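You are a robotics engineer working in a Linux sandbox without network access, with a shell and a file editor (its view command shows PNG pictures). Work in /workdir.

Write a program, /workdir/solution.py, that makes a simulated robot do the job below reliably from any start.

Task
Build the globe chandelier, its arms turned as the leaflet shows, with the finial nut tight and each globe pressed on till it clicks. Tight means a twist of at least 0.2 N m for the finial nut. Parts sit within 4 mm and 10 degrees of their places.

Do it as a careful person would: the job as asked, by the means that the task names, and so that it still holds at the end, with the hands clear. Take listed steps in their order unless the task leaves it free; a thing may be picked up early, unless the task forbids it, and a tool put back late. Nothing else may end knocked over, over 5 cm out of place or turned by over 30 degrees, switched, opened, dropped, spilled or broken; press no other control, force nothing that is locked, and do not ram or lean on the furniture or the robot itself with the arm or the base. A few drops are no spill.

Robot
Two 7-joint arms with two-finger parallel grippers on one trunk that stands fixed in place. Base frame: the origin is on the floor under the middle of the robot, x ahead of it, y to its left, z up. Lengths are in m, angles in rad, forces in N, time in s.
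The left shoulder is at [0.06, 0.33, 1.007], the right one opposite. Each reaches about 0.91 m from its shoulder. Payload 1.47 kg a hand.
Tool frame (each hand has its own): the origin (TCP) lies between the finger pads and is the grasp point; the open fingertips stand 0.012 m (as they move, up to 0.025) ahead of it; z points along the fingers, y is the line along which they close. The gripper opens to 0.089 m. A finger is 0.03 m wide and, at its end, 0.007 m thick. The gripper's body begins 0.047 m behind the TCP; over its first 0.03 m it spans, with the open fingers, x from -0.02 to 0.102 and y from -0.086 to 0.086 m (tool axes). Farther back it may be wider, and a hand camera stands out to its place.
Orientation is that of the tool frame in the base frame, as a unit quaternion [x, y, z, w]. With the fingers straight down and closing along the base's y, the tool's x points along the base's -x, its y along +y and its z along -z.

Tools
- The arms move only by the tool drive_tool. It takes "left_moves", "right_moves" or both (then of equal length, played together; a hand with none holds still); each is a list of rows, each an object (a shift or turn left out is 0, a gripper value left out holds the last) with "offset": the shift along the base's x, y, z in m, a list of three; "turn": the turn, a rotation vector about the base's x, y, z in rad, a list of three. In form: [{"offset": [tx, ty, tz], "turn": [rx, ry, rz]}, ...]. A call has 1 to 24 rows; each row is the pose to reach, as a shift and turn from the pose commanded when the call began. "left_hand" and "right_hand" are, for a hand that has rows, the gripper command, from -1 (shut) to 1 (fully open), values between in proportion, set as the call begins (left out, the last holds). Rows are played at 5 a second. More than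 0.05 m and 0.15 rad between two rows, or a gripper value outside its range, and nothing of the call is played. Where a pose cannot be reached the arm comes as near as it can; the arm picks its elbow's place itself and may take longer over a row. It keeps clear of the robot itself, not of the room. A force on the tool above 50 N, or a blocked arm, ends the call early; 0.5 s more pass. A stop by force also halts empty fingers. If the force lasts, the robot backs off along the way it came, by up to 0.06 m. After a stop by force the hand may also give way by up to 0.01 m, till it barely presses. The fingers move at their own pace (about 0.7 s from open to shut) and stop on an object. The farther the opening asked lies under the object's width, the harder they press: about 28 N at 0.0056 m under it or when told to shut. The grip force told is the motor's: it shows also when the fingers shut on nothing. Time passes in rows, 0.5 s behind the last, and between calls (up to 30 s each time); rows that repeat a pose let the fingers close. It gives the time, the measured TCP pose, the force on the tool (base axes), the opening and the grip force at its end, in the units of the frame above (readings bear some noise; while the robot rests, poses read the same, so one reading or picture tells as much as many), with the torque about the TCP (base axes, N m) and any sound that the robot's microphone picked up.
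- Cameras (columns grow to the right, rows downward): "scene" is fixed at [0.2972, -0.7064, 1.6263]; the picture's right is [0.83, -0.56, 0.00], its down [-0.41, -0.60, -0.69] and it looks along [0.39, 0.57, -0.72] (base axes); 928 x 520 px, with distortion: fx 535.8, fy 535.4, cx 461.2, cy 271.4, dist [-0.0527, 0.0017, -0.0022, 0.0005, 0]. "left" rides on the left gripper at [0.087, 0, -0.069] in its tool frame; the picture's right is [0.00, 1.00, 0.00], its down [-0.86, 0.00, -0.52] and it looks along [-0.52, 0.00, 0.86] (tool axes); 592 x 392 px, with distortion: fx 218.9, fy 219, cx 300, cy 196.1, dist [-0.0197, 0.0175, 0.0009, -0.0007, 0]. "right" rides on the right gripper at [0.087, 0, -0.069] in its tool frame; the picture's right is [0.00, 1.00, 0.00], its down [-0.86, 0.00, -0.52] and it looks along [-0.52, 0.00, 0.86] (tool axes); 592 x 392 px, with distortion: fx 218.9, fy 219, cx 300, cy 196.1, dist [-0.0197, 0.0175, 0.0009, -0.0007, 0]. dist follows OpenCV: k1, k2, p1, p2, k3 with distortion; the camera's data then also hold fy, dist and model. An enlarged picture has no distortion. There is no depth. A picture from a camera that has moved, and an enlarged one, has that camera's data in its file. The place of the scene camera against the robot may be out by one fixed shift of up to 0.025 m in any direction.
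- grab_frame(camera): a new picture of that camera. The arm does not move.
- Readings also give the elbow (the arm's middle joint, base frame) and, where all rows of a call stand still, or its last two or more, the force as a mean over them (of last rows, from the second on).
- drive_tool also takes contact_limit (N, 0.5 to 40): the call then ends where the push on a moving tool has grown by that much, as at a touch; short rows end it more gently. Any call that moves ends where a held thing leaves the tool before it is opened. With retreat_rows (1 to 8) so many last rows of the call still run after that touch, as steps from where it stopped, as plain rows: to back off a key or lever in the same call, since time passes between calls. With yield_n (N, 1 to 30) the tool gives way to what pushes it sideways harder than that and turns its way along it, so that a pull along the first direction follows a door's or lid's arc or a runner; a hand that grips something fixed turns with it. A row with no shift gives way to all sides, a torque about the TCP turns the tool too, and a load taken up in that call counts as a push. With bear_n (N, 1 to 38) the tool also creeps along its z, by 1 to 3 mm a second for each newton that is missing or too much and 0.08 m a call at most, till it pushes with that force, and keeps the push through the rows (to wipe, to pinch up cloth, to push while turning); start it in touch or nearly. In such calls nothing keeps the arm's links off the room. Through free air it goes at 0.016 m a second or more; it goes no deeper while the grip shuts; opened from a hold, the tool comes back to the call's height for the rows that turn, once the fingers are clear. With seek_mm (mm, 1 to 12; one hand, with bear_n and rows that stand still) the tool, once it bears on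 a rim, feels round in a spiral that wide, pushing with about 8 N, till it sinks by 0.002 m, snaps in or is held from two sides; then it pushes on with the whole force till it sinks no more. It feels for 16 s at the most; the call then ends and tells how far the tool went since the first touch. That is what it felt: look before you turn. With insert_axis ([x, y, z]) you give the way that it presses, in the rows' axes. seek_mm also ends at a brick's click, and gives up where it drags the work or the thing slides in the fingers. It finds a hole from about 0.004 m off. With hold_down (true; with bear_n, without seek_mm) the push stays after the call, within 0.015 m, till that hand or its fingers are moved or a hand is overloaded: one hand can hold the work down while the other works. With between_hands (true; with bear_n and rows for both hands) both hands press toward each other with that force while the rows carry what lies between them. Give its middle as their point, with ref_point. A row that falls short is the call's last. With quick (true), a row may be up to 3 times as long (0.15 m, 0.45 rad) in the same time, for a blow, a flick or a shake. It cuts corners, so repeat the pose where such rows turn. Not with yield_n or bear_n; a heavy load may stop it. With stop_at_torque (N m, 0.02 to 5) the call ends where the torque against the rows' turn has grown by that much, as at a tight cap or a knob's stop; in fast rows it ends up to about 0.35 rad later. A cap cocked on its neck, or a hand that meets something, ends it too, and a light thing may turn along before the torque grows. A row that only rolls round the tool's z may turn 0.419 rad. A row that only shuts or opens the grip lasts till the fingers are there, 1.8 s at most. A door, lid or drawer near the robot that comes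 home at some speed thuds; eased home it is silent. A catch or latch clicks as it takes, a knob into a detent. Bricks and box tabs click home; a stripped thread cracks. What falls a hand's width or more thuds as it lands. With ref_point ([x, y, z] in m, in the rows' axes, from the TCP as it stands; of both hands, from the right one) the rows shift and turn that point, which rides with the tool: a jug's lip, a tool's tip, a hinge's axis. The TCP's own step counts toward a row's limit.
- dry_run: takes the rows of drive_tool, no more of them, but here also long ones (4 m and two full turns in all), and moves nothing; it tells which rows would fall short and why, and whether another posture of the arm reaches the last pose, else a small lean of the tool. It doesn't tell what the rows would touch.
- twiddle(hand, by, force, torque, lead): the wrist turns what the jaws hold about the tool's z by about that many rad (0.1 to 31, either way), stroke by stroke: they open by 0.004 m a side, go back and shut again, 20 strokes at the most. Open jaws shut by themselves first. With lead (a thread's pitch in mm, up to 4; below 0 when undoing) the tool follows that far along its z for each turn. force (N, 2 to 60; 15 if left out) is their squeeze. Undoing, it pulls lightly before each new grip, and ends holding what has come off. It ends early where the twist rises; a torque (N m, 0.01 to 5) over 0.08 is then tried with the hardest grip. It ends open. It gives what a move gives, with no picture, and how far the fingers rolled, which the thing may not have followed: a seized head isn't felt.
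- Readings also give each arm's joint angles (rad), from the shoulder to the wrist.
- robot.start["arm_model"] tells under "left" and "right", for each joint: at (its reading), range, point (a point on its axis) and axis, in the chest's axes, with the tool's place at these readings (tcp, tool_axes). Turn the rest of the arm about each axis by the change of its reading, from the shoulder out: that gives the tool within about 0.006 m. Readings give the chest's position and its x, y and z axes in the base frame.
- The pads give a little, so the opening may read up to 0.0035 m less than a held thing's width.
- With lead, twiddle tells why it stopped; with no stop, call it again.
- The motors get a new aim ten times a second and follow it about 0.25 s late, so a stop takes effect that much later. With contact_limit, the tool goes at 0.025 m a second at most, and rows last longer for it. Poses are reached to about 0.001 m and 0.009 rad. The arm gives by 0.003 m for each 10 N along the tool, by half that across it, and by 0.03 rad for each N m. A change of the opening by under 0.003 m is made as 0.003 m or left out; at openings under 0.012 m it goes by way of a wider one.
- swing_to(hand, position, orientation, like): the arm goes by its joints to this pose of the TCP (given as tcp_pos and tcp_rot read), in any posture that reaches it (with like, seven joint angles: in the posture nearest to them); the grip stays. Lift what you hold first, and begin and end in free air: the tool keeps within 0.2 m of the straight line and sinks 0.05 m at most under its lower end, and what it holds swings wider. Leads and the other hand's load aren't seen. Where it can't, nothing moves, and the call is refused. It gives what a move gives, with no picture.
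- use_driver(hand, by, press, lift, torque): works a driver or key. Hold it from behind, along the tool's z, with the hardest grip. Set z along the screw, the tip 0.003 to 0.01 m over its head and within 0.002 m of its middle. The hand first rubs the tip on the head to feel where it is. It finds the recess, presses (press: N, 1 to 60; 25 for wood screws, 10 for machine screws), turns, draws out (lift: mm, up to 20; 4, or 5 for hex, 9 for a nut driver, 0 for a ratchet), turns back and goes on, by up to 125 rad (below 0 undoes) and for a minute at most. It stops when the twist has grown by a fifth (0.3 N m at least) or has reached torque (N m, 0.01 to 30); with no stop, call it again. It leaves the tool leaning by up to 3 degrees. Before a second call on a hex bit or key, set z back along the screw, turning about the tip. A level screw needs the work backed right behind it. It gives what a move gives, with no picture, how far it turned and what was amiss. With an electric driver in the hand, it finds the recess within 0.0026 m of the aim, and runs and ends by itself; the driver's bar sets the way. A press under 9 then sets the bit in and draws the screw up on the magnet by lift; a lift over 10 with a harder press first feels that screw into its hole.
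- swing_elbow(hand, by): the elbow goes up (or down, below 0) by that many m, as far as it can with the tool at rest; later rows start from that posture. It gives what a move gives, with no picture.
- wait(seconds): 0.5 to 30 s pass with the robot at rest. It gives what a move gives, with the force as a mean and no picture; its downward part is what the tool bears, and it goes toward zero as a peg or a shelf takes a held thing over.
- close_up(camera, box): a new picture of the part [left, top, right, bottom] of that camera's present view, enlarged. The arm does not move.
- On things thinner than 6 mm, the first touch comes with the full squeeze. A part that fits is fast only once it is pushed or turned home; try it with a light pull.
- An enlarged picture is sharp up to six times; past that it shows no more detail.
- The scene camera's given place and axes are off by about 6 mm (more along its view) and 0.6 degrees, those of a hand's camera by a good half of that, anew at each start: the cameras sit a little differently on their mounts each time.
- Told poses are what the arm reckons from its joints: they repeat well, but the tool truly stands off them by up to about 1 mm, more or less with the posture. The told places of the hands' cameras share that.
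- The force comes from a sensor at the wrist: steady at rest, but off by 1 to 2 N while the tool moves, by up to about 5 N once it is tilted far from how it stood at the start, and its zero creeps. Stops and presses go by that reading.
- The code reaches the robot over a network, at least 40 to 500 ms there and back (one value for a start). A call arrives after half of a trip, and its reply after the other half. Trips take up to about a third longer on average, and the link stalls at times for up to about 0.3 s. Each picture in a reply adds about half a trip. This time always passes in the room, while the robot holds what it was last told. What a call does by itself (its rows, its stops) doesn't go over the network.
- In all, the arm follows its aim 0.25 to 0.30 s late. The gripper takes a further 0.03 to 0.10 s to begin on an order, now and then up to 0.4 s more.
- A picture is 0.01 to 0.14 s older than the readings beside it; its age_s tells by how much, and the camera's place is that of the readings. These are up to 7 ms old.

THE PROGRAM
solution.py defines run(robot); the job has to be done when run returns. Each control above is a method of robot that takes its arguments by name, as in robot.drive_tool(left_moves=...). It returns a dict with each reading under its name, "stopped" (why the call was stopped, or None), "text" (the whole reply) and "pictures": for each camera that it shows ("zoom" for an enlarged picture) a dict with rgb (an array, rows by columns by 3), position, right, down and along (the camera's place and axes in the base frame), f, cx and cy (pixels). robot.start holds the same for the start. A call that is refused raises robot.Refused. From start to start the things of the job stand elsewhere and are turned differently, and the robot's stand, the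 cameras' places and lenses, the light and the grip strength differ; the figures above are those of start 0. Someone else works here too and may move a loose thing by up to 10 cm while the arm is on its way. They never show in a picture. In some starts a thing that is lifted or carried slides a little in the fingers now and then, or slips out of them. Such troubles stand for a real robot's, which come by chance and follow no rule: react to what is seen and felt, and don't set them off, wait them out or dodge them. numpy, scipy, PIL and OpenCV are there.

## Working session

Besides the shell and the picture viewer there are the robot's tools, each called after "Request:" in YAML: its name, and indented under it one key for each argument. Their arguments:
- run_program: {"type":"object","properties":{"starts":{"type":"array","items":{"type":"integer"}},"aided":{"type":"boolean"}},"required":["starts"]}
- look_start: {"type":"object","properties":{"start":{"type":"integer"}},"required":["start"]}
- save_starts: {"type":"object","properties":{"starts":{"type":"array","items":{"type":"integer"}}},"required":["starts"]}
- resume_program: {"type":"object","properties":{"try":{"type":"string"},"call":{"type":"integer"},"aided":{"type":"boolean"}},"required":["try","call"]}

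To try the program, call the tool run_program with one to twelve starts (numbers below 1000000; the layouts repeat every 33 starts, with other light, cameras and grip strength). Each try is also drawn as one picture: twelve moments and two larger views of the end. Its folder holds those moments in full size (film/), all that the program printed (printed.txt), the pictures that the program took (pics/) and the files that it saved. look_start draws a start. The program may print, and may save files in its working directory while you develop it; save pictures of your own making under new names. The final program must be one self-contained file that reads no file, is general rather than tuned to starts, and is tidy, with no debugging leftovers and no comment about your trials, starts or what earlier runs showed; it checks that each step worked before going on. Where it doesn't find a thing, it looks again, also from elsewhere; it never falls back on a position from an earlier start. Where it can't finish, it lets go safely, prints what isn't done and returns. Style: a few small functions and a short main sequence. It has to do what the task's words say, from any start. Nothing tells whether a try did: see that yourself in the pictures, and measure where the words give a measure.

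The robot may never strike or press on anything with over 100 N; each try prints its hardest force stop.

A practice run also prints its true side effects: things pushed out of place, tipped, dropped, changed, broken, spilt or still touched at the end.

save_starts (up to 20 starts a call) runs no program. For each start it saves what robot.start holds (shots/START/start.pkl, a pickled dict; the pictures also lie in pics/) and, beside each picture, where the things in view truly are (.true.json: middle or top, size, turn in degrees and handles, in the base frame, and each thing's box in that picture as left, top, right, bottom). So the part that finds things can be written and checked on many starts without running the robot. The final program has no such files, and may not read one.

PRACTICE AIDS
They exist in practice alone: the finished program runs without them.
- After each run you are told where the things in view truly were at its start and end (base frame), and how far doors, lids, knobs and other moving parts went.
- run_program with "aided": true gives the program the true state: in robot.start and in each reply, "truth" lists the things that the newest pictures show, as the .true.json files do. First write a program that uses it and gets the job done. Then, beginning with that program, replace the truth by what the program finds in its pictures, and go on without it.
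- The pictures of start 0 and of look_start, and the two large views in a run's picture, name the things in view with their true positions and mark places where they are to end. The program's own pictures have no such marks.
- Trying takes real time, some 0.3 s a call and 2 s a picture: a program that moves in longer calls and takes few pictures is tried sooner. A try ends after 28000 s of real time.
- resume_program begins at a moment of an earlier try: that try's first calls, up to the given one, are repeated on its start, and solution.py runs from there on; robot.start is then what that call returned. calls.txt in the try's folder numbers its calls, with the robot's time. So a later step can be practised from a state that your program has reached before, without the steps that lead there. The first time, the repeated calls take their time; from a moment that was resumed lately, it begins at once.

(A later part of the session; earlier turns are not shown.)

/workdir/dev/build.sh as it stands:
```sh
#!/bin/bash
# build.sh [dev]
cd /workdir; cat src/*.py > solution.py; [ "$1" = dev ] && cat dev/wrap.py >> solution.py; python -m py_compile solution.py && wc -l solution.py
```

```bash
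cd /workdir; cat dev/lg.sh; dev/lg.sh 024_start11 150 300 170 | head -170
```

```text
#!/bin/bash
# lg.sh run from to [width]
d=$(ls -d /workdir/runs/$1* | tail -1)
awk -v a=$2 -v b=$3 '$1>=a && $1<=b' $d/log.txt | sed -e 's/stopped in row \([0-9]*\) ([a-z]* hand): /r\1 /; s/the force on the tool changed by as much as was asked.*/touch/; s/out of reach, approached as far as the arm can/OOR/; s/, /,/g; s/  */ /g' | cut -c1-${4:-230}
150 238s EXP dropped [('mediu',[0.552,0.442,0.757],-21.0,90)]
151 239s l grip<release [0.5999 0.3296 1.03 ] y20 l0.3 F [-0.3,-0.1,-0.1] T [0.02,-0.05,0.01] g 0.0888 q -0.7 0.3 -2.7 
152 239s SPOT medium arm ['0.710 0.326 0','0.686 0.204 9','0.772 0.326 0','0.640 0.326 0','0.636 0.406 -15','0.438 0.464 -15']
154 239s FIT find medium arm [153,154] (0.6965 0.3266 0.7395 y0.4 r0.0 p0.0) q0.44 FAIL d [-13.5 0.6 -0.5] truth [0.552,0.442] z0.721 y-21 t90
154 239s FIT find medium arm [153,154] (0.7107 0.3222 0.7401 y0.5 r0.0 p-0.0) q0.44 FAIL d [ 0.7 -3.8 0.1] truth [0.552,0.442] z0.721 y-21 t90
154 239s FIT find medium arm [153,154] (0.7118 0.3302 0.7400 y0.5 r0.0 p-0.0) q0.30 FAIL d [ 1.8 4.2 -0. ] truth [0.552,0.442] z0.721 y-21 t90
154 239s FIT find medium arm [153,154] (0.7122 0.3257 0.7399 y0.5 r0.0 p-0.0) q0.32 FAIL d [ 2.2 -0.3 -0.1] truth [0.552,0.442] z0.721 y-21 t90
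156 239s FIT find medium arm [155,156] (0.7068 0.2079 0.7405 y12.3 r-0.0 p-0.0) q0.02 FAIL d [21.1 0.6 0.5] truth [0.552,0.442] z0.721 y-21 t90
156 239s FIT find medium arm [155,156] (0.7069 0.2074 0.7403 y12.3 r0.0 p0.0) q0.00 FAIL d [21.1 0.1 0.3] truth [0.552,0.442] z0.721 y-21 t90
156 239s FIT find medium arm [155,156] (0.6967 0.2136 0.7402 y12.3 r-0.0 p0.0) q0.02 FAIL d [12.1 7.8 0.2] truth [0.552,0.442] z0.721 y-21 t90
156 239s FIT find medium arm [155,156] (0.6951 0.2141 0.7399 y9.4 r-0.0 p0.0) q0.01 FAIL d [10.6 8.5 -0.1] truth [0.552,0.442] z0.721 y-21 t90
158 239s FIT find medium arm [157,158] (0.7757 0.3271 0.7396 y0.5 r0.0 p-0.0) q0.33 FAIL d [ 3.7 1.1 -0.4] truth [0.552,0.442] z0.721 y-21 t90
158 239s FIT find medium arm [157,158] (0.7768 0.3227 0.7403 y0.4 r0.0 p-0.0) q0.39 FAIL d [ 4.8 -3.3 0.3] truth [0.552,0.442] z0.721 y-21 t90
158 239s FIT find medium arm [157,158] (0.7767 0.3307 0.7402 y0.4 r0.0 p-0.0) q0.45 FAIL d [4.7 4.7 0.2] truth [0.552,0.442] z0.721 y-21 t90
158 239s FIT find medium arm [157,158] (0.7708 0.3261 0.7399 y0.4 r0.0 p0.0) q0.43 FAIL d [-1.2 0.1 -0.1] truth [0.552,0.442] z0.721 y-21 t90
160 239s FIT find medium arm [159,160] (0.6284 0.3266 0.7398 y0.7 r0.0 p-0.0) q0.28 FAIL d [-11.6 0.6 -0.2] truth [0.552,0.442] z0.721 y-21 t90
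160 239s FIT find medium arm [159,160] (0.6412 0.3214 0.7402 y0.6 r0.0 p0.0) q0.39 FAIL d [ 1.2 -4.6 0.2] truth [0.552,0.442] z0.721 y-21 t90
160 239s FIT find medium arm [159,160] (0.6414 0.3295 0.7396 y0.5 r0.0 p-0.0) q0.33 FAIL d [ 1.4 3.5 -0.4] truth [0.552,0.442] z0.721 y-21 t90
160 239s FIT find medium arm [159,160] (0.6546 0.3253 0.7397 y0.4 r0.0 p-0.0) q0.34 FAIL d [14.6 -0.7 -0.3] truth [0.552,0.442] z0.721 y-21 t90
162 239s FIT find medium arm [161,162] (0.6411 0.4027 0.7406 y-17.8 r-0.0 p0.0) q0.32 FAIL d [ 5.8 -1.9 0.6] truth [0.552,0.442] z0.721 y-21 t90
162 239s FIT find medium arm [161,162] (0.6341 0.3972 0.7401 y-17.1 r-0.0 p0.0) q0.38 FAIL d [ 0.4 -9. 0.1] truth [0.552,0.442] z0.721 y-21 t90
162 239s FIT find medium arm [161,162] (0.6474 0.4018 0.7401 y-17.5 r-0.0 p0.0) q0.33 FAIL d [12.1 -1.1 0.1] truth [0.552,0.442] z0.721 y-21 t90
162 239s FIT find medium arm [161,162] (0.6368 0.3925 0.7399 y-17.5 r0.0 p-0.0) q0.34 FAIL d [ 4.2 -12.9 -0.1] truth [0.552,0.442] z0.721 y-21 t90
163 239s FIT find medium arm [163] (0.4474 0.4651 0.7397 y-17.9 r0.0 p0.0) q0.37 FAIL d [ 8.8 3.5 -0.3] truth [0.552,0.442] z0.721 y-21 t90
163 239s FIT find medium arm [163] (0.4447 0.4573 0.7399 y-17.6 r0.0 p-0.0) q0.31 FAIL d [ 8.2 -4.7 -0.1] truth [0.552,0.442] z0.721 y-21 t90
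163 239s FIT find medium arm [163] (0.4476 0.4657 0.7399 y-19.0 r0.0 p-0.0) q0.47 d [ 8.8 4.1 -0.1] truth [0.552,0.442] z0.721 y-21 t90
163 239s FIT find medium arm [163] (0.4519 0.4528 0.7399 y-18.1 r0.0 p0.0) q0.20 FAIL d [16.3 -7.2 -0.1] truth [0.552,0.442] z0.721 y-21 t90
164 249s l travel<sightings [0.6001 0.0412 1.0294] y0 l0.3 F [0.1,0.1,0.0] T [0.0,0.0,0.02] g 0.0888 q -0.0 0.6 -2.4 
165 249s SPOT medium arm ['0.638 0.326 0','0.712 0.326 3','0.674 0.200 12','0.660 0.422 -3','0.722 0.382 -21']
167 249s FIT find medium arm [166,167] (0.6293 0.3274 0.7400 y0.6 r-0.0 p-0.0) q0.38 FAIL d [-8.7 1.4 0. ] truth [0.552,0.442] z0.721 y-21 t90
167 249s FIT find medium arm [166,167] (0.6374 0.3160 0.7394 y0.6 r-0.0 p-0.0) q0.48 d [ -0.6 -10. -0.6] truth [0.552,0.442] z0.721 y-21 t90
167 249s FIT find medium arm [166,167] (0.6295 0.3238 0.7395 y0.6 r0.0 p-0.0) q0.41 FAIL d [-8.5 -2.2 -0.5] truth [0.552,0.442] z0.721 y-21 t90
167 249s FIT find medium arm [166,167] (0.6549 0.3041 0.7397 y0.7 r0.0 p0.0) q0.31 FAIL d [ 16.9 -21.9 -0.3] truth [0.552,0.442] z0.721 y-21 t90
169 249s FIT find medium arm [168,169] (0.7077 0.3280 0.7402 y0.5 r-0.0 p-0.0) q0.38 FAIL d [-4.2 2.2 0.2] truth [0.552,0.442] z0.721 y-21 t90
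169 249s FIT find medium arm [168,169] (0.7098 0.3165 0.7396 y0.5 r-0.0 p-0.0) q0.32 FAIL d [-2.7 -9.3 -0.4] truth [0.552,0.442] z0.721 y-21 t90
169 249s FIT find medium arm [168,169] (0.7115 0.3245 0.7397 y0.5 r0.0 p-0.0) q0.28 FAIL d [-0.5 -1.5 -0.3] truth [0.552,0.442] z0.721 y-21 t90
169 249s FIT find medium arm [168,169] (0.7099 0.3137 0.7399 y0.5 r0.0 p-0.0) q0.21 FAIL d [ -2.7 -12.2 -0.1] truth [0.552,0.442] z0.721 y-21 t90
171 249s FIT find medium arm [170,171] (0.6856 0.2042 0.7400 y12.2 r-0.0 p-0.0) q0.00 FAIL d [12.2 1.7 -0. ] truth [0.552,0.442] z0.721 y-21 t90
171 249s FIT find medium arm [170,171] (0.6866 0.1977 0.7401 y14.3 r0.0 p0.0) q0.00 FAIL d [11.8 -4.9 0.1] truth [0.552,0.442] z0.721 y-21 t90
171 249s FIT find medium arm [170,171] (0.6757 0.2046 0.7400 y16.1 r0.0 p0.0) q0.00 FAIL d [ 2.6 4.2 -0. ] truth [0.552,0.442] z0.721 y-21 t90
171 249s FIT find medium arm [170,171] (0.6961 0.1980 0.7401 y13.5 r-0.0 p0.0) q0.00 FAIL d [21.2 -6.6 0.1] truth [0.552,0.442] z0.721 y-21 t90
173 249s FIT find medium arm [172,173] (0.6679 0.4201 0.7403 y-9.9 r0.0 p0.0) q0.38 FAIL d [ 8. -1.5 0.3] truth [0.552,0.442] z0.721 y-21 t90
173 249s FIT find medium arm [172,173] (0.6632 0.4128 0.7400 y1.2 r0.0 p-0.0) q0.25 FAIL d [ 3.6 -9. 0. ] truth [0.552,0.442] z0.721 y-21 t90
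173 249s FIT find medium arm [172,173] (0.6638 0.4128 0.7402 y-10.7 r0.0 p0.0) q0.50 d [ 4.3 -9. 0.2] truth [0.552,0.442] z0.721 y-21 t90
173 249s FIT find medium arm [172,173] (0.6612 0.4022 0.7402 y-8.9 r0.0 p0.0) q0.26 FAIL d [ 2.2 -19.7 0.2] truth [0.552,0.442] z0.721 y-21 t90
175 249s FIT find medium arm [174,175] (0.7093 0.4030 0.7401 y-17.2 r-0.0 p-0.0) q0.02 FAIL d [-19.4 15.1 0.1] truth [0.552,0.442] z0.721 y-21 t90
175 249s FIT find medium arm [174,175] (0.7034 0.3895 0.7400 y-15.5 r0.0 p-0.0) q0.01 FAIL d [-20.1 0.3 0. ] truth [0.552,0.442] z0.721 y-21 t90
175 249s FIT find medium arm [174,175] (0.7161 0.3963 0.7401 y-15.0 r-0.0 p-0.0) q0.04 FAIL d [-10.7 11.2 0.1] truth [0.552,0.442] z0.721 y-21 t90
175 249s FIT find medium arm [174,175] (0.7057 0.3921 0.7400 y-20.8 r-0.0 p-0.0) q0.06 FAIL d [-18.9 3.6 0. ] truth [0.552,0.442] z0.721 y-21 t90
176 259s l travel<sightings [0.6006 0.5001 1.0307] y45 l0.3 F [-0.2,-0.1,0.1] T [0.01,-0.02,0.0] g 0.0888 q -0.8 0.4 -2.5 
177 259s SPOT medium arm ['0.714 0.328 -3','0.770 0.326 0','0.436 0.466 -18','0.810 0.218 0','0.556 0.428 -18']
179 259s FIT find medium arm [178,179] (0.6940 0.3254 0.7395 y0.7 r0.0 p0.0) q0.29 FAIL d [-19.8 -3.6 -0.5] truth [0.552,0.442] z0.721 y-21 t90
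179 259s FIT find medium arm [178,179] (0.7164 0.3252 0.7403 y0.3 r0.0 p0.0) q0.28 FAIL d [ 2.5 -2.7 0.3] truth [0.552,0.442] z0.721 y-21 t90
179 259s FIT find medium arm [178,179] (0.7101 0.3331 0.7402 y0.3 r0.0 p-0.0) q0.29 FAIL d [-4.2 4.9 0.2] truth [0.552,0.442] z0.721 y-21 t90
179 259s FIT find medium arm [178,179] (0.7111 0.3358 0.7403 y0.3 r0.0 p0.0) q0.27 FAIL d [-3.3 7.7 0.3] truth [0.552,0.442] z0.721 y-21 t90
181 259s FIT find medium arm [180,181] (0.7794 0.3264 0.7391 y0.5 r0.0 p0.0) q0.44 FAIL d [ 9.4 0.4 -0.9] truth [0.552,0.442] z0.721 y-21 t90
181 259s FIT find medium arm [180,181] (0.7783 0.3255 0.7399 y0.4 r0.0 p0.0) q0.39 FAIL d [ 8.3 -0.5 -0.1] truth [0.552,0.442] z0.721 y-21 t90
181 259s FIT find medium arm [180,181] (0.7717 0.3342 0.7404 y0.7 r-0.0 p0.0) q0.49 d [1.7 8.2 0.4] truth [0.552,0.442] z0.721 y-21 t90
181 259s FIT find medium arm [180,181] (0.7724 0.3361 0.7399 y0.4 r0.0 p0.0) q0.47 d [ 2.4 10.1 -0.1] truth [0.552,0.442] z0.721 y-21 t90
182 259s FIT find medium arm [182] (0.4341 0.4715 0.7400 y-21.4 r0.0 p-0.0) q0.43 FAIL d [-3.5 4.7 0. ] truth [0.552,0.442] z0.721 y-21 t90
182 259s FIT find medium arm [182] (0.4358 0.4662 0.7402 y-20.7 r-0.0 p-0.0) q0.45 d [-0.3 0.1 0.2] truth [0.552,0.442] z0.721 y-21 t90
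182 259s FIT find medium arm [182] (0.4479 0.4706 0.7402 y-21.0 r0.0 p-0.0) q0.53 d [9.9 8.1 0.2] truth [0.552,0.442] z0.721 y-21 t90
182 259s FIT find medium arm [182] (0.4389 0.4694 0.7400 y-21.4 r-0.0 p0.0) q0.29 FAIL d [1.7 4.2 0. ] truth [0.552,0.442] z0.721 y-21 t90
184 259s FIT find medium arm [183,184] (0.7912 0.2213 0.7396 y5.4 r0.0 p0.0) q0.31 FAIL d [-18.8 3.3 -0.4] truth [0.552,0.442] z0.721 y-21 t90
184 259s FIT find medium arm [183,184] (0.8230 0.2242 0.7401 y2.4 r-0.0 p-0.0) q0.19 FAIL d [13. 6.2 0.1] truth [0.552,0.442] z0.721 y-21 t90
184 259s FIT find medium arm [183,184] (0.7892 0.2234 0.7399 y-3.3 r-0.0 p-0.0) q0.16 FAIL d [-20.8 5.4 -0.1] truth [0.552,0.442] z0.721 y-21 t90
184 259s FIT find medium arm [183,184] (0.8116 0.2320 0.7401 y5.4 r0.0 p-0.0) q0.13 FAIL d [ 1.6 14. 0.1] truth [0.552,0.442] z0.721 y-21 t90
186 259s FIT find medium arm [185,186] (0.5490 0.4269 0.7402 y-21.1 r0.0 p-0.0) q0.53 d [-6.3 -3.2 0.2] truth [0.552,0.442] z0.721 y-21 t90
186 259s FIT find medium arm [185,186] (0.5450 0.4247 0.7405 y-21.0 r0.0 p0.0) q0.57 d [-9.4 -6.6 0.5] truth [0.552,0.442] z0.721 y-21 t90
186 259s FIT find medium arm [185,186] (0.5479 0.4322 0.7402 y-21.0 r0.0 p-0.0) q0.79 d [-9. 1.5 0.2] truth [0.552,0.442] z0.721 y-21 t90
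186 259s FIT find medium arm [185,186] (0.5463 0.4283 0.7396 y-21.6 r0.0 p-0.0) q0.51 d [-9.3 -2.7 -0.4] truth [0.552,0.442] z0.721 y-21 t90
187 267s l grip<release [0.6002 0.5002 1.0302] y45 l0.2 F [-0.3,0.0,0.0] T [0.0,-0.04,0.01] g 0.0281 q -0.8 0.4 -2.5 
188 271s l travel<take [0.4859 0.4556 1.0142] y159 l30.0 F [-0.5,0.4,-0.1] T [-0.05,-0.07,0.0] g 0.0281 q -0.9 -0.4 -1.3 
189 273s l travel<take [0.4866 0.4558 0.8537] y159 l30.0 F [-0.2,0.1,0.0] T [-0.01,-0.03,0.0] g 0.0281 q -0.9 -0.0 -1.6 
191 273s FIT take medium arm [190,191] (0.5485 0.4317 0.7420 y158.9 r-0.0 p0.0) q0.41 FAIL d [-0.8 0.3 1.7] truth [0.552,0.442] z0.721 y-21 t90
191 273s EXP failed medium arm 0 the medium arm is not where it should be
192 276s l travel<park [0.4863 0.4554 1.0153] y159 l29.9 F [-0.2,0.1,-0.1] T [-0.01,-0.02,0.0] g 0.0281 q -0.9 -0.4 -1.3 
193 280s l travel<park [0.4606 0.3596 1.0292] y45 l0.1 F [-0.2,0.4,0.2] T [-0.05,-0.03,0.0] g 0.0281 q -0.7 -0.3 -2.6 
194 282s l swing<park [0.4604 0.3598 1.0297] y45 l0.2 F [-0.1,0.2,0.1] T [-0.02,-0.02,0.02] g 0.0281 q -0.0 -0.3 -2.4 
195 283s l grip<release [0.4604 0.3597 1.0297] y45 l0.2 F [-0.2,0.1,0.0] T [-0.02,-0.02,0.01] g 0.0883 q -0.0 -0.3 -2.4 
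196 286s l travel<sightings [0.5992 0.3305 1.0308] y20 l0.3 F [-0.2,0.0,-0.1] T [0.0,-0.03,0.01] g 0.0883 q 0.0 0.2 -2.8 
197 286s SPOT medium arm ['0.710 0.326 0','0.686 0.204 12','0.772 0.326 0','0.640 0.326 0','0.636 0.406 -15','0.434 0.466 -15']
199 286s FIT find medium arm [198,199] (0.7145 0.3268 0.7395 y0.4 r0.0 p0.0) q0.36 FAIL d [ 4.5 0.8 -0.5] truth [0.552,0.442] z0.721 y-21 t90
199 286s FIT find medium arm [198,199] (0.7131 0.3223 0.7399 y0.5 r0.0 p-0.0) q0.44 FAIL d [ 3.1 -3.7 -0.1] truth [0.552,0.442] z0.721 y-21 t90
199 286s FIT find medium arm [198,199] (0.7084 0.3303 0.7398 y0.6 r0.0 p-0.0) q0.32 FAIL d [-1.6 4.3 -0.2] truth [0.552,0.442] z0.721 y-21 t90
199 286s FIT find medium arm [198,199] (0.7112 0.3258 0.7399 y0.5 r0.0 p-0.0) q0.33 FAIL d [ 1.2 -0.2 -0.1] truth [0.552,0.442] z0.721 y-21 t90
201 286s FIT find medium arm [200,201] (0.7065 0.2080 0.7406 y12.8 r-0.0 p-0.0) q0.02 FAIL d [20.9 -0.3 0.6] truth [0.552,0.442] z0.721 y-21 t90
201 286s FIT find medium arm [200,201] (0.7035 0.2079 0.7400 y13.8 r0.0 p0.0) q0.01 FAIL d [17.9 0.2 0. ] truth [0.552,0.442] z0.721 y-21 t90
201 286s FIT find medium arm [200,201] (0.7019 0.2149 0.7404 y12.2 r-0.0 p0.0) q0.02 FAIL d [17.8 7.4 0.4] truth [0.552,0.442] z0.721 y-21 t90
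201 286s FIT find medium arm [200,201] (0.6950 0.2143 0.7399 y9.6 r0.0 p0.0) q0.01 FAIL d [10.9 8.2 -0.1] truth [0.552,0.442] z0.721 y-21 t90
203 286s FIT find medium arm [202,203] (0.7755 0.3272 0.7395 y0.4 r0.0 p-0.0) q0.34 FAIL d [ 3.5 1.2 -0.5] truth [0.552,0.442] z0.721 y-21 t90
203 286s FIT find medium arm [202,203] (0.7768 0.3227 0.7402 y0.4 r-0.0 p-0.0) q0.40 FAIL d [ 4.8 -3.3 0.2] truth [0.552,0.442] z0.721 y-21 t90
203 286s FIT find medium arm [202,203] (0.7765 0.3307 0.7403 y0.4 r-0.0 p-0.0) q0.43 FAIL d [4.5 4.7 0.3] truth [0.552,0.442] z0.721 y-21 t90
203 286s FIT find medium arm [202,203] (0.7707 0.3262 0.7400 y0.3 r0.0 p0.0) q0.41 FAIL d [-1.3 0.2 0. ] truth [0.552,0.442] z0.721 y-21 t90
205 286s FIT find medium arm [204,205] (0.6284 0.3266 0.7396 y0.7 r0.0 p-0.0) q0.28 FAIL d [-11.6 0.6 -0.4] truth [0.552,0.442] z0.721 y-21 t90
205 286s FIT find medium arm [204,205] (0.6413 0.3215 0.7400 y0.6 r0.0 p0.0) q0.40 FAIL d [ 1.3 -4.5 -0. ] truth [0.552,0.442] z0.721 y-21 t90
205 286s FIT find medium arm [204,205] (0.6414 0.3296 0.7395 y0.5 r0.0 p-0.0) q0.38 FAIL d [ 1.4 3.6 -0.5] truth [0.552,0.442] z0.721 y-21 t90
205 286s FIT find medium arm [204,205] (0.6270 0.3252 0.7398 y0.4 r0.0 p-0.0) q0.29 FAIL d [-13. -0.8 -0.2] truth [0.552,0.442] z0.721 y-21 t90
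207 286s FIT find medium arm [206,207] (0.6398 0.4031 0.7405 y-17.7 r-0.0 p0.0) q0.31 FAIL d [ 4.4 -1.8 0.5] truth [0.552,0.442] z0.721 y-21 t90
207 286s FIT find medium arm [206,207] (0.6379 0.3949 0.7399 y-17.6 r0.0 p-0.0) q0.26 FAIL d [ 4.7 -10.2 -0.1] truth [0.552,0.442] z0.721 y-21 t90
207 286s FIT find medium arm [206,207] (0.6440 0.4028 0.7402 y-17.5 r-0.0 p0.0) q0.35 FAIL d [ 8.6 -1. 0.2] truth [0.552,0.442] z0.721 y-21 t90
207 286s FIT find medium arm [206,207] (0.6368 0.3925 0.7400 y-17.5 r0.0 p-0.0) q0.36 FAIL d [ 4.2 -12.9 -0. ] truth [0.552,0.442] z0.721 y-21 t90
208 286s FIT find medium arm [208] (0.4475 0.4651 0.7398 y-18.0 r0.0 p0.0) q0.34 FAIL d [13.3 2.6 -0.2] truth [0.552,0.442] z0.721 y-21 t90
208 286s FIT find medium arm [208] (0.4383 0.4594 0.7399 y-17.7 r0.0 p0.0) q0.32 FAIL d [ 5.8 -5.3 -0.1] truth [0.552,0.442] z0.721 y-21 t90
208 286s FIT find medium arm [208] (0.4476 0.4657 0.7399 y-19.1 r0.0 p-0.0) q0.46 d [13.2 3.2 -0.1] truth [0.552,0.442] z0.721 y-21 t90
208 286s FIT find medium arm [208] (0.4519 0.4529 0.7399 y-18.3 r0.0 p0.0) q0.18 FAIL d [20.6 -8. -0.1] truth [0.552,0.442] z0.721 y-21 t90
209 296s l travel<sightings [0.5996 0.0409 1.0306] y0 l0.0 F [-0.2,0.3,0.0] T [-0.04,-0.02,0.01] g 0.0883 q 0.4 0.5 -2.6 
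210 296s SPOT medium arm ['0.712 0.328 3','0.638 0.326 0','0.682 0.202 15','0.660 0.424 -3','0.722 0.384 -21']
212 296s FIT find medium arm [211,212] (0.7120 0.3282 0.7403 y0.6 r-0.0 p-0.0) q0.36 FAIL d [0. 0.2 0.3] truth [0.552,0.442] z0.721 y-21 t90
212 296s FIT find medium arm [211,212] (0.7122 0.3169 0.7397 y0.6 r-0.0 p-0.0) q0.32 FAIL d [ -0.4 -11.1 -0.3] truth [0.552,0.442] z0.721 y-21 t90
212 296s FIT find medium arm [211,212] (0.6965 0.3247 0.7396 y0.6 r0.0 p-0.0) q0.34 FAIL d [-15.6 -2.5 -0.4] truth [0.552,0.442] z0.721 y-21 t90
212 296s FIT find medium arm [211,212] (0.7126 0.3141 0.7399 y0.5 r0.0 p0.0) q0.19 FAIL d [ -0.1 -13.9 -0.1] truth [0.552,0.442] z0.721 y-21 t90
214 296s FIT find medium arm [213,214] (0.6292 0.3276 0.7401 y0.6 r-0.0 p-0.0) q0.37 FAIL d [-8.8 1.6 0.1] truth [0.552,0.442] z0.721 y-21 t90
214 296s FIT find medium arm [213,214] (0.6374 0.3164 0.7393 y0.7 r-0.0 p-0.0) q0.48 d [-0.6 -9.6 -0.7] truth [0.552,0.442] z0.721 y-21 t90
214 296s FIT find medium arm [213,214] (0.6295 0.3241 0.7395 y0.6 r0.0 p-0.0) q0.41 FAIL d [-8.5 -1.9 -0.5] truth [0.552,0.442] z0.721 y-21 t90
214 296s FIT find medium arm [213,214] (0.6300 0.3041 0.7398 y0.6 r0.0 p-0.0) q0.19 FAIL d [ -8. -21.9 -0.2] truth [0.552,0.442] z0.721 y-21 t90
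216 296s FIT find medium arm [215,216] (0.7033 0.2084 0.7399 y12.4 r-0.0 p-0.0) q0.00 FAIL d [22.2 0.7 -0.1] truth [0.552,0.442] z0.721 y-21 t90
216 296s FIT find medium arm [215,216] (0.7003 0.1999 0.7404 y12.5 r-0.0 p0.0) q0.00 FAIL d [17.2 -6.8 0.4] truth [0.552,0.442] z0.721 y-21 t90
216 296s FIT find medium arm [215,216] (0.7031 0.2088 0.7405 y12.5 r-0.0 p0.0) q0.00 FAIL d [22.1 1.1 0.5] truth [0.552,0.442] z0.721 y-21 t90
216 296s FIT find medium arm [215,216] (0.6950 0.1991 0.7400 y15.9 r-0.0 p-0.0) q0.01 FAIL d [11.8 -6.2 -0. ] truth [0.552,0.442] z0.721 y-21 t90
218 296s FIT find medium arm [217,218] (0.6677 0.4202 0.7403 y-9.8 r0.0 p0.0) q0.37 FAIL d [ 7.9 -3.3 0.3] truth [0.552,0.442] z0.721 y-21 t90
218 296s FIT find medium arm [217,218] (0.6600 0.4124 0.7398 y-2.3 r0.0 p-0.0) q0.28 FAIL d [ 0.6 -11.6 -0.2] truth [0.552,0.442] z0.721 y-21 t90
218 296s FIT find medium arm [217,218] (0.6641 0.4127 0.7403 y-10.7 r0.0 p0.0) q0.53 d [ 4.7 -11. 0.3] truth [0.552,0.442] z0.721 y-21 t90
218 296s FIT find medium arm [217,218] (0.6605 0.4003 0.7399 y-10.3 r-0.0 p0.0) q0.30 FAIL d [ 1.8 -23.6 -0.1] truth [0.552,0.442] z0.721 y-21 t90
220 296s FIT find medium arm [219,220] (0.7065 0.4059 0.7402 y-15.6 r-0.0 p-0.0) q0.02 FAIL d [-22.4 14.9 0.2] truth [0.552,0.442] z0.721 y-21 t90
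220 296s FIT find medium arm [219,220] (0.7086 0.3906 0.7401 y-14.4 r0.0 p-0.0) q0.02 FAIL d [-14.9 1.4 0.1] truth [0.552,0.442] z0.721 y-21 t90
220 296s FIT find medium arm [219,220] (0.7056 0.3998 0.7401 y-14.1 r-0.0 p-0.0) q0.03 FAIL d [-20.9 8.9 0.1] truth [0.552,0.442] z0.721 y-21 t90
220 296s FIT find medium arm [219,220] (0.7041 0.3937 0.7400 y-20.2 r-0.0 p-0.0) q0.06 FAIL d [-20.1 2.6 -0. ] truth [0.552,0.442] z0.721 y-21 t90
221 306s l travel<sightings [0.6007 0.4996 1.0306] y45 l0.2 F [-0.3,0.1,0.0] T [-0.01,-0.04,0.01] g 0.0883 q -0.2 0.3 -2.7 
222 306s SPOT medium arm ['0.712 0.328 -3','0.772 0.326 0','0.436 0.466 -18','0.812 0.216 0','0.556 0.428 -18']
224 306s FIT find medium arm [223,224] (0.6935 0.3254 0.7395 y0.7 r0.0 p0.0) q0.29 FAIL d [-18.4 -3.6 -0.5] truth [0.552,0.442] z0.721 y-21 t90
224 306s FIT find medium arm [223,224] (0.7148 0.3251 0.7402 y0.3 r0.0 p0.0) q0.29 FAIL d [ 3. -2.8 0.2] truth [0.552,0.442] z0.721 y-21 t90
224 306s FIT find medium arm [223,224] (0.7026 0.3330 0.7402 y0.4 r0.0 p-0.0) q0.33 FAIL d [-9.6 4.5 0.2] truth [0.552,0.442] z0.721 y-21 t90
224 306s FIT find medium arm [223,224] (0.7001 0.3357 0.7404 y0.3 r0.0 p0.0) q0.34 FAIL d [-12.3 7.1 0.4] truth [0.552,0.442] z0.721 y-21 t90
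226 306s FIT find medium arm [225,226] (0.7794 0.3263 0.7393 y0.6 r0.0 p0.0) q0.42 FAIL d [ 7.4 0.3 -0.7] truth [0.552,0.442] z0.721 y-21 t90
226 306s FIT find medium arm [225,226] (0.7856 0.3255 0.7405 y0.3 r0.0 p0.0) q0.39 FAIL d [13.6 -0.5 0.5] truth [0.552,0.442] z0.721 y-21 t90
226 306s FIT find medium arm [225,226] (0.7719 0.3342 0.7403 y0.7 r-0.0 p0.0) q0.50 d [-0.1 8.2 0.3] truth [0.552,0.442] z0.721 y-21 t90
226 306s FIT find medium arm [225,226] (0.7725 0.3360 0.7401 y0.3 r0.0 p0.0) q0.48 d [ 0.5 10. 0.1] truth [0.552,0.442] z0.721 y-21 t90
227 306s FIT find medium arm [227] (0.4389 0.4696 0.7400 y-21.4 r-0.0 p0.0) q0.41 FAIL d [ 1.7 4.4 -0. ] truth [0.552,0.442] z0.721 y-21 t90
227 306s FIT find medium arm [227] (0.4360 0.4661 0.7402 y-20.7 r0.0 p-0.0) q0.46 d [-0. 0. 0.2] truth [0.552,0.442] z0.721 y-21 t90
227 306s FIT find medium arm [227] (0.4482 0.4705 0.7402 y-21.0 r0.0 p-0.0) q0.51 d [10.2 8. 0.2] truth [0.552,0.442] z0.721 y-21 t90
227 306s FIT find medium arm [227] (0.4391 0.4693 0.7400 y-21.4 r-0.0 p0.0) q0.33 FAIL d [ 2. 4.1 -0. ] truth [0.552,0.442] z0.721 y-21 t90
229 306s FIT find medium arm [228,229] (0.7912 0.2216 0.7396 y5.6 r-0.0 p0.0) q0.31 FAIL d [-20.8 5.6 -0.4] truth [0.552,0.442] z0.721 y-21 t90
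229 306s FIT find medium arm [228,229] (0.8228 0.2257 0.7401 y3.1 r-0.0 p-0.0) q0.20 FAIL d [10.8 9.7 0.1] truth [0.552,0.442] z0.721 y-21 t90
229 306s FIT find medium arm [228,229] (0.7893 0.2234 0.7399 y-1.3 r0.0 p-0.0) q0.18 FAIL d [-22.7 7.4 -0.1] truth [0.552,0.442] z0.721 y-21 t90
229 306s FIT find medium arm [228,229] (0.8118 0.2321 0.7400 y5.5 r0.0 p-0.0) q0.14 FAIL d [-0.2 16.1 0. ] truth [0.552,0.442] z0.721 y-21 t90
231 306s FIT find medium arm [230,231] (0.5496 0.4265 0.7402 y-21.1 r0.0 p-0.0) q0.52 d [-5.6 -3.4 0.2] truth [0.552,0.442] z0.721 y-21 t90
231 306s FIT find medium arm [230,231] (0.5452 0.4245 0.7405 y-21.0 r0.0 p-0.0) q0.57 d [-9.2 -6.7 0.5] truth [0.552,0.442] z0.721 y-21 t90
231 306s FIT find medium arm [230,231] (0.5480 0.4321 0.7401 y-21.0 r0.0 p-0.0) q0.78 d [-8.8 1.4 0.1] truth [0.552,0.442] z0.721 y-21 t90
231 306s FIT find medium arm [230,231] (0.5465 0.4281 0.7397 y-21.6 r-0.0 p0.0) q0.50 d [-9. -2.8 -0.3] truth [0.552,0.442] z0.721 y-21 t90
232 314s l grip<release [0.6007 0.4997 1.0305] y45 l0.1 F [-0.3,0.1,0.0] T [-0.01,-0.05,0.01] g 0.0283 q -0.2 0.3 -2.7 
233 319s l travel<take [0.4857 0.4549 1.0145] y159 l30.1 F [-0.1,0.3,0.0] T [-0.04,-0.01,-0.01] g 0.0283 q -0.2 -0.4 -1.0 
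234 320s l travel<take [0.486 0.4565 0.8534] y159 l30.1 F [-0.3,-0.3,-0.1] T [0.04,-0.04,0.04] g 0.0283 q -0.0 -0.0 -1.6 
236 320s FIT take medium arm [235,236] (0.5470 0.4321 0.7404 y159.2 r-0.0 p-0.0) q0.43 FAIL d [0.9 0.3 0.3] truth [0.552,0.442] z0.721 y-21 t90
236 320s EXP failed medium arm 1 the medium arm is not where it should be
237 323s l travel<park [0.4859 0.4562 1.0152] y159 l29.9 F [0.1,0.6,0.1] T [-0.07,0.0,-0.02] g 0.0283 q -0.2 -0.4 -1.0 
238 328s l travel<park [0.4601 0.3602 1.0301] y45 l0.1 F [-0.2,0.3,0.0] T [-0.03,-0.02,0.0] g 0.0283 q 0.1 -0.3 -2.4 
239 329s l grip<release [0.46 0.3602 1.03 ] y45 l0.1 F [-0.3,0.2,0.2] T [-0.02,-0.04,0.01] g 0.0888 q 0.1 -0.3 -2.4 
240 331s l travel<sightings [0.5998 0.33 1.0292] y20 l0.1 F [-0.6,0.3,0.1] T [-0.02,-0.1,0.0] g 0.0888 q 0.2 0.2 -2.8 
241 331s SPOT medium arm ['0.710 0.326 0','0.688 0.204 12','0.640 0.326 0','0.636 0.406 -15','0.436 0.466 -15','0.558 0.430 -18']
243 331s FIT find medium arm [242,243] (0.7070 0.3270 0.7396 y0.4 r0.0 p-0.0) q0.36 FAIL d [-3. 1. -0.4] truth [0.552,0.442] z0.721 y-21 t90
243 331s FIT find medium arm [242,243] (0.7118 0.3225 0.7399 y0.6 r0.0 p-0.0) q0.46 d [ 1.8 -3.5 -0.1] truth [0.552,0.442] z0.721 y-21 t90
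243 331s FIT find medium arm [242,243] (0.7086 0.3305 0.7398 y0.6 r0.0 p-0.0) q0.32 FAIL d [-1.4 4.5 -0.2] truth [0.552,0.442] z0.721 y-21 t90
243 331s FIT find medium arm [242,243] (0.7087 0.3260 0.7398 y0.5 r0.0 p-0.0) q0.32 FAIL d [-1.3 -0. -0.2] truth [0.552,0.442] z0.721 y-21 t90
245 331s FIT find medium arm [244,245] (0.7064 0.2083 0.7406 y12.3 r-0.0 p-0.0) q0.02 FAIL d [18.9 0.4 0.6] truth [0.552,0.442] z0.721 y-21 t90
245 331s FIT find medium arm [244,245] (0.7065 0.2079 0.7402 y12.3 r0.0 p0.0) q0.02 FAIL d [18.9 -0.1 0.2] truth [0.552,0.442] z0.721 y-21 t90
245 331s FIT find medium arm [244,245] (0.7046 0.2158 0.7404 y12.2 r-0.0 p0.0) q0.03 FAIL d [18.7 8.1 0.4] truth [0.552,0.442] z0.721 y-21 t90
245 331s FIT find medium arm [244,245] (0.6948 0.2146 0.7399 y9.5 r-0.0 p0.0) q0.02 FAIL d [ 8.8 8.9 -0.1] truth [0.552,0.442] z0.721 y-21 t90
247 331s FIT find medium arm [246,247] (0.6282 0.3269 0.7394 y0.7 r0.0 p-0.0) q0.29 FAIL d [-11.8 0.9 -0.6] truth [0.552,0.442] z0.721 y-21 t90
247 331s FIT find medium arm [246,247] (0.6411 0.3217 0.7401 y0.6 r0.0 p0.0) q0.42 FAIL d [ 1.1 -4.3 0.1] truth [0.552,0.442] z0.721 y-21 t90
```

```bash
cd /workdir; rm -rf dev/src_025; cp -r src dev/src_025; dev/build.sh dev; python -c "import ast;ast.parse(open('solution.py').read())"; tail -5 solution.py; wc -l solution.py; df -h /workdir | tail -1
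```

```text
1096 solution.py
def spot(view, part):
    out = _spot(view, part); _dump('spot', [view], (part.name, 'spot'), out); _L('SPOT', part.name, ['%.3f %.3f %.0f' % (*p[:2, 3], bearing(p[:3, 0]) / DEG) for p in out]); return out
def run(robot):
    try: _run(_Proxy(robot))
    except Exception: _L(_tb.format_exc()); raise
1096 solution.py
/dev/vda        252G  5.2G   77G   7% /
```

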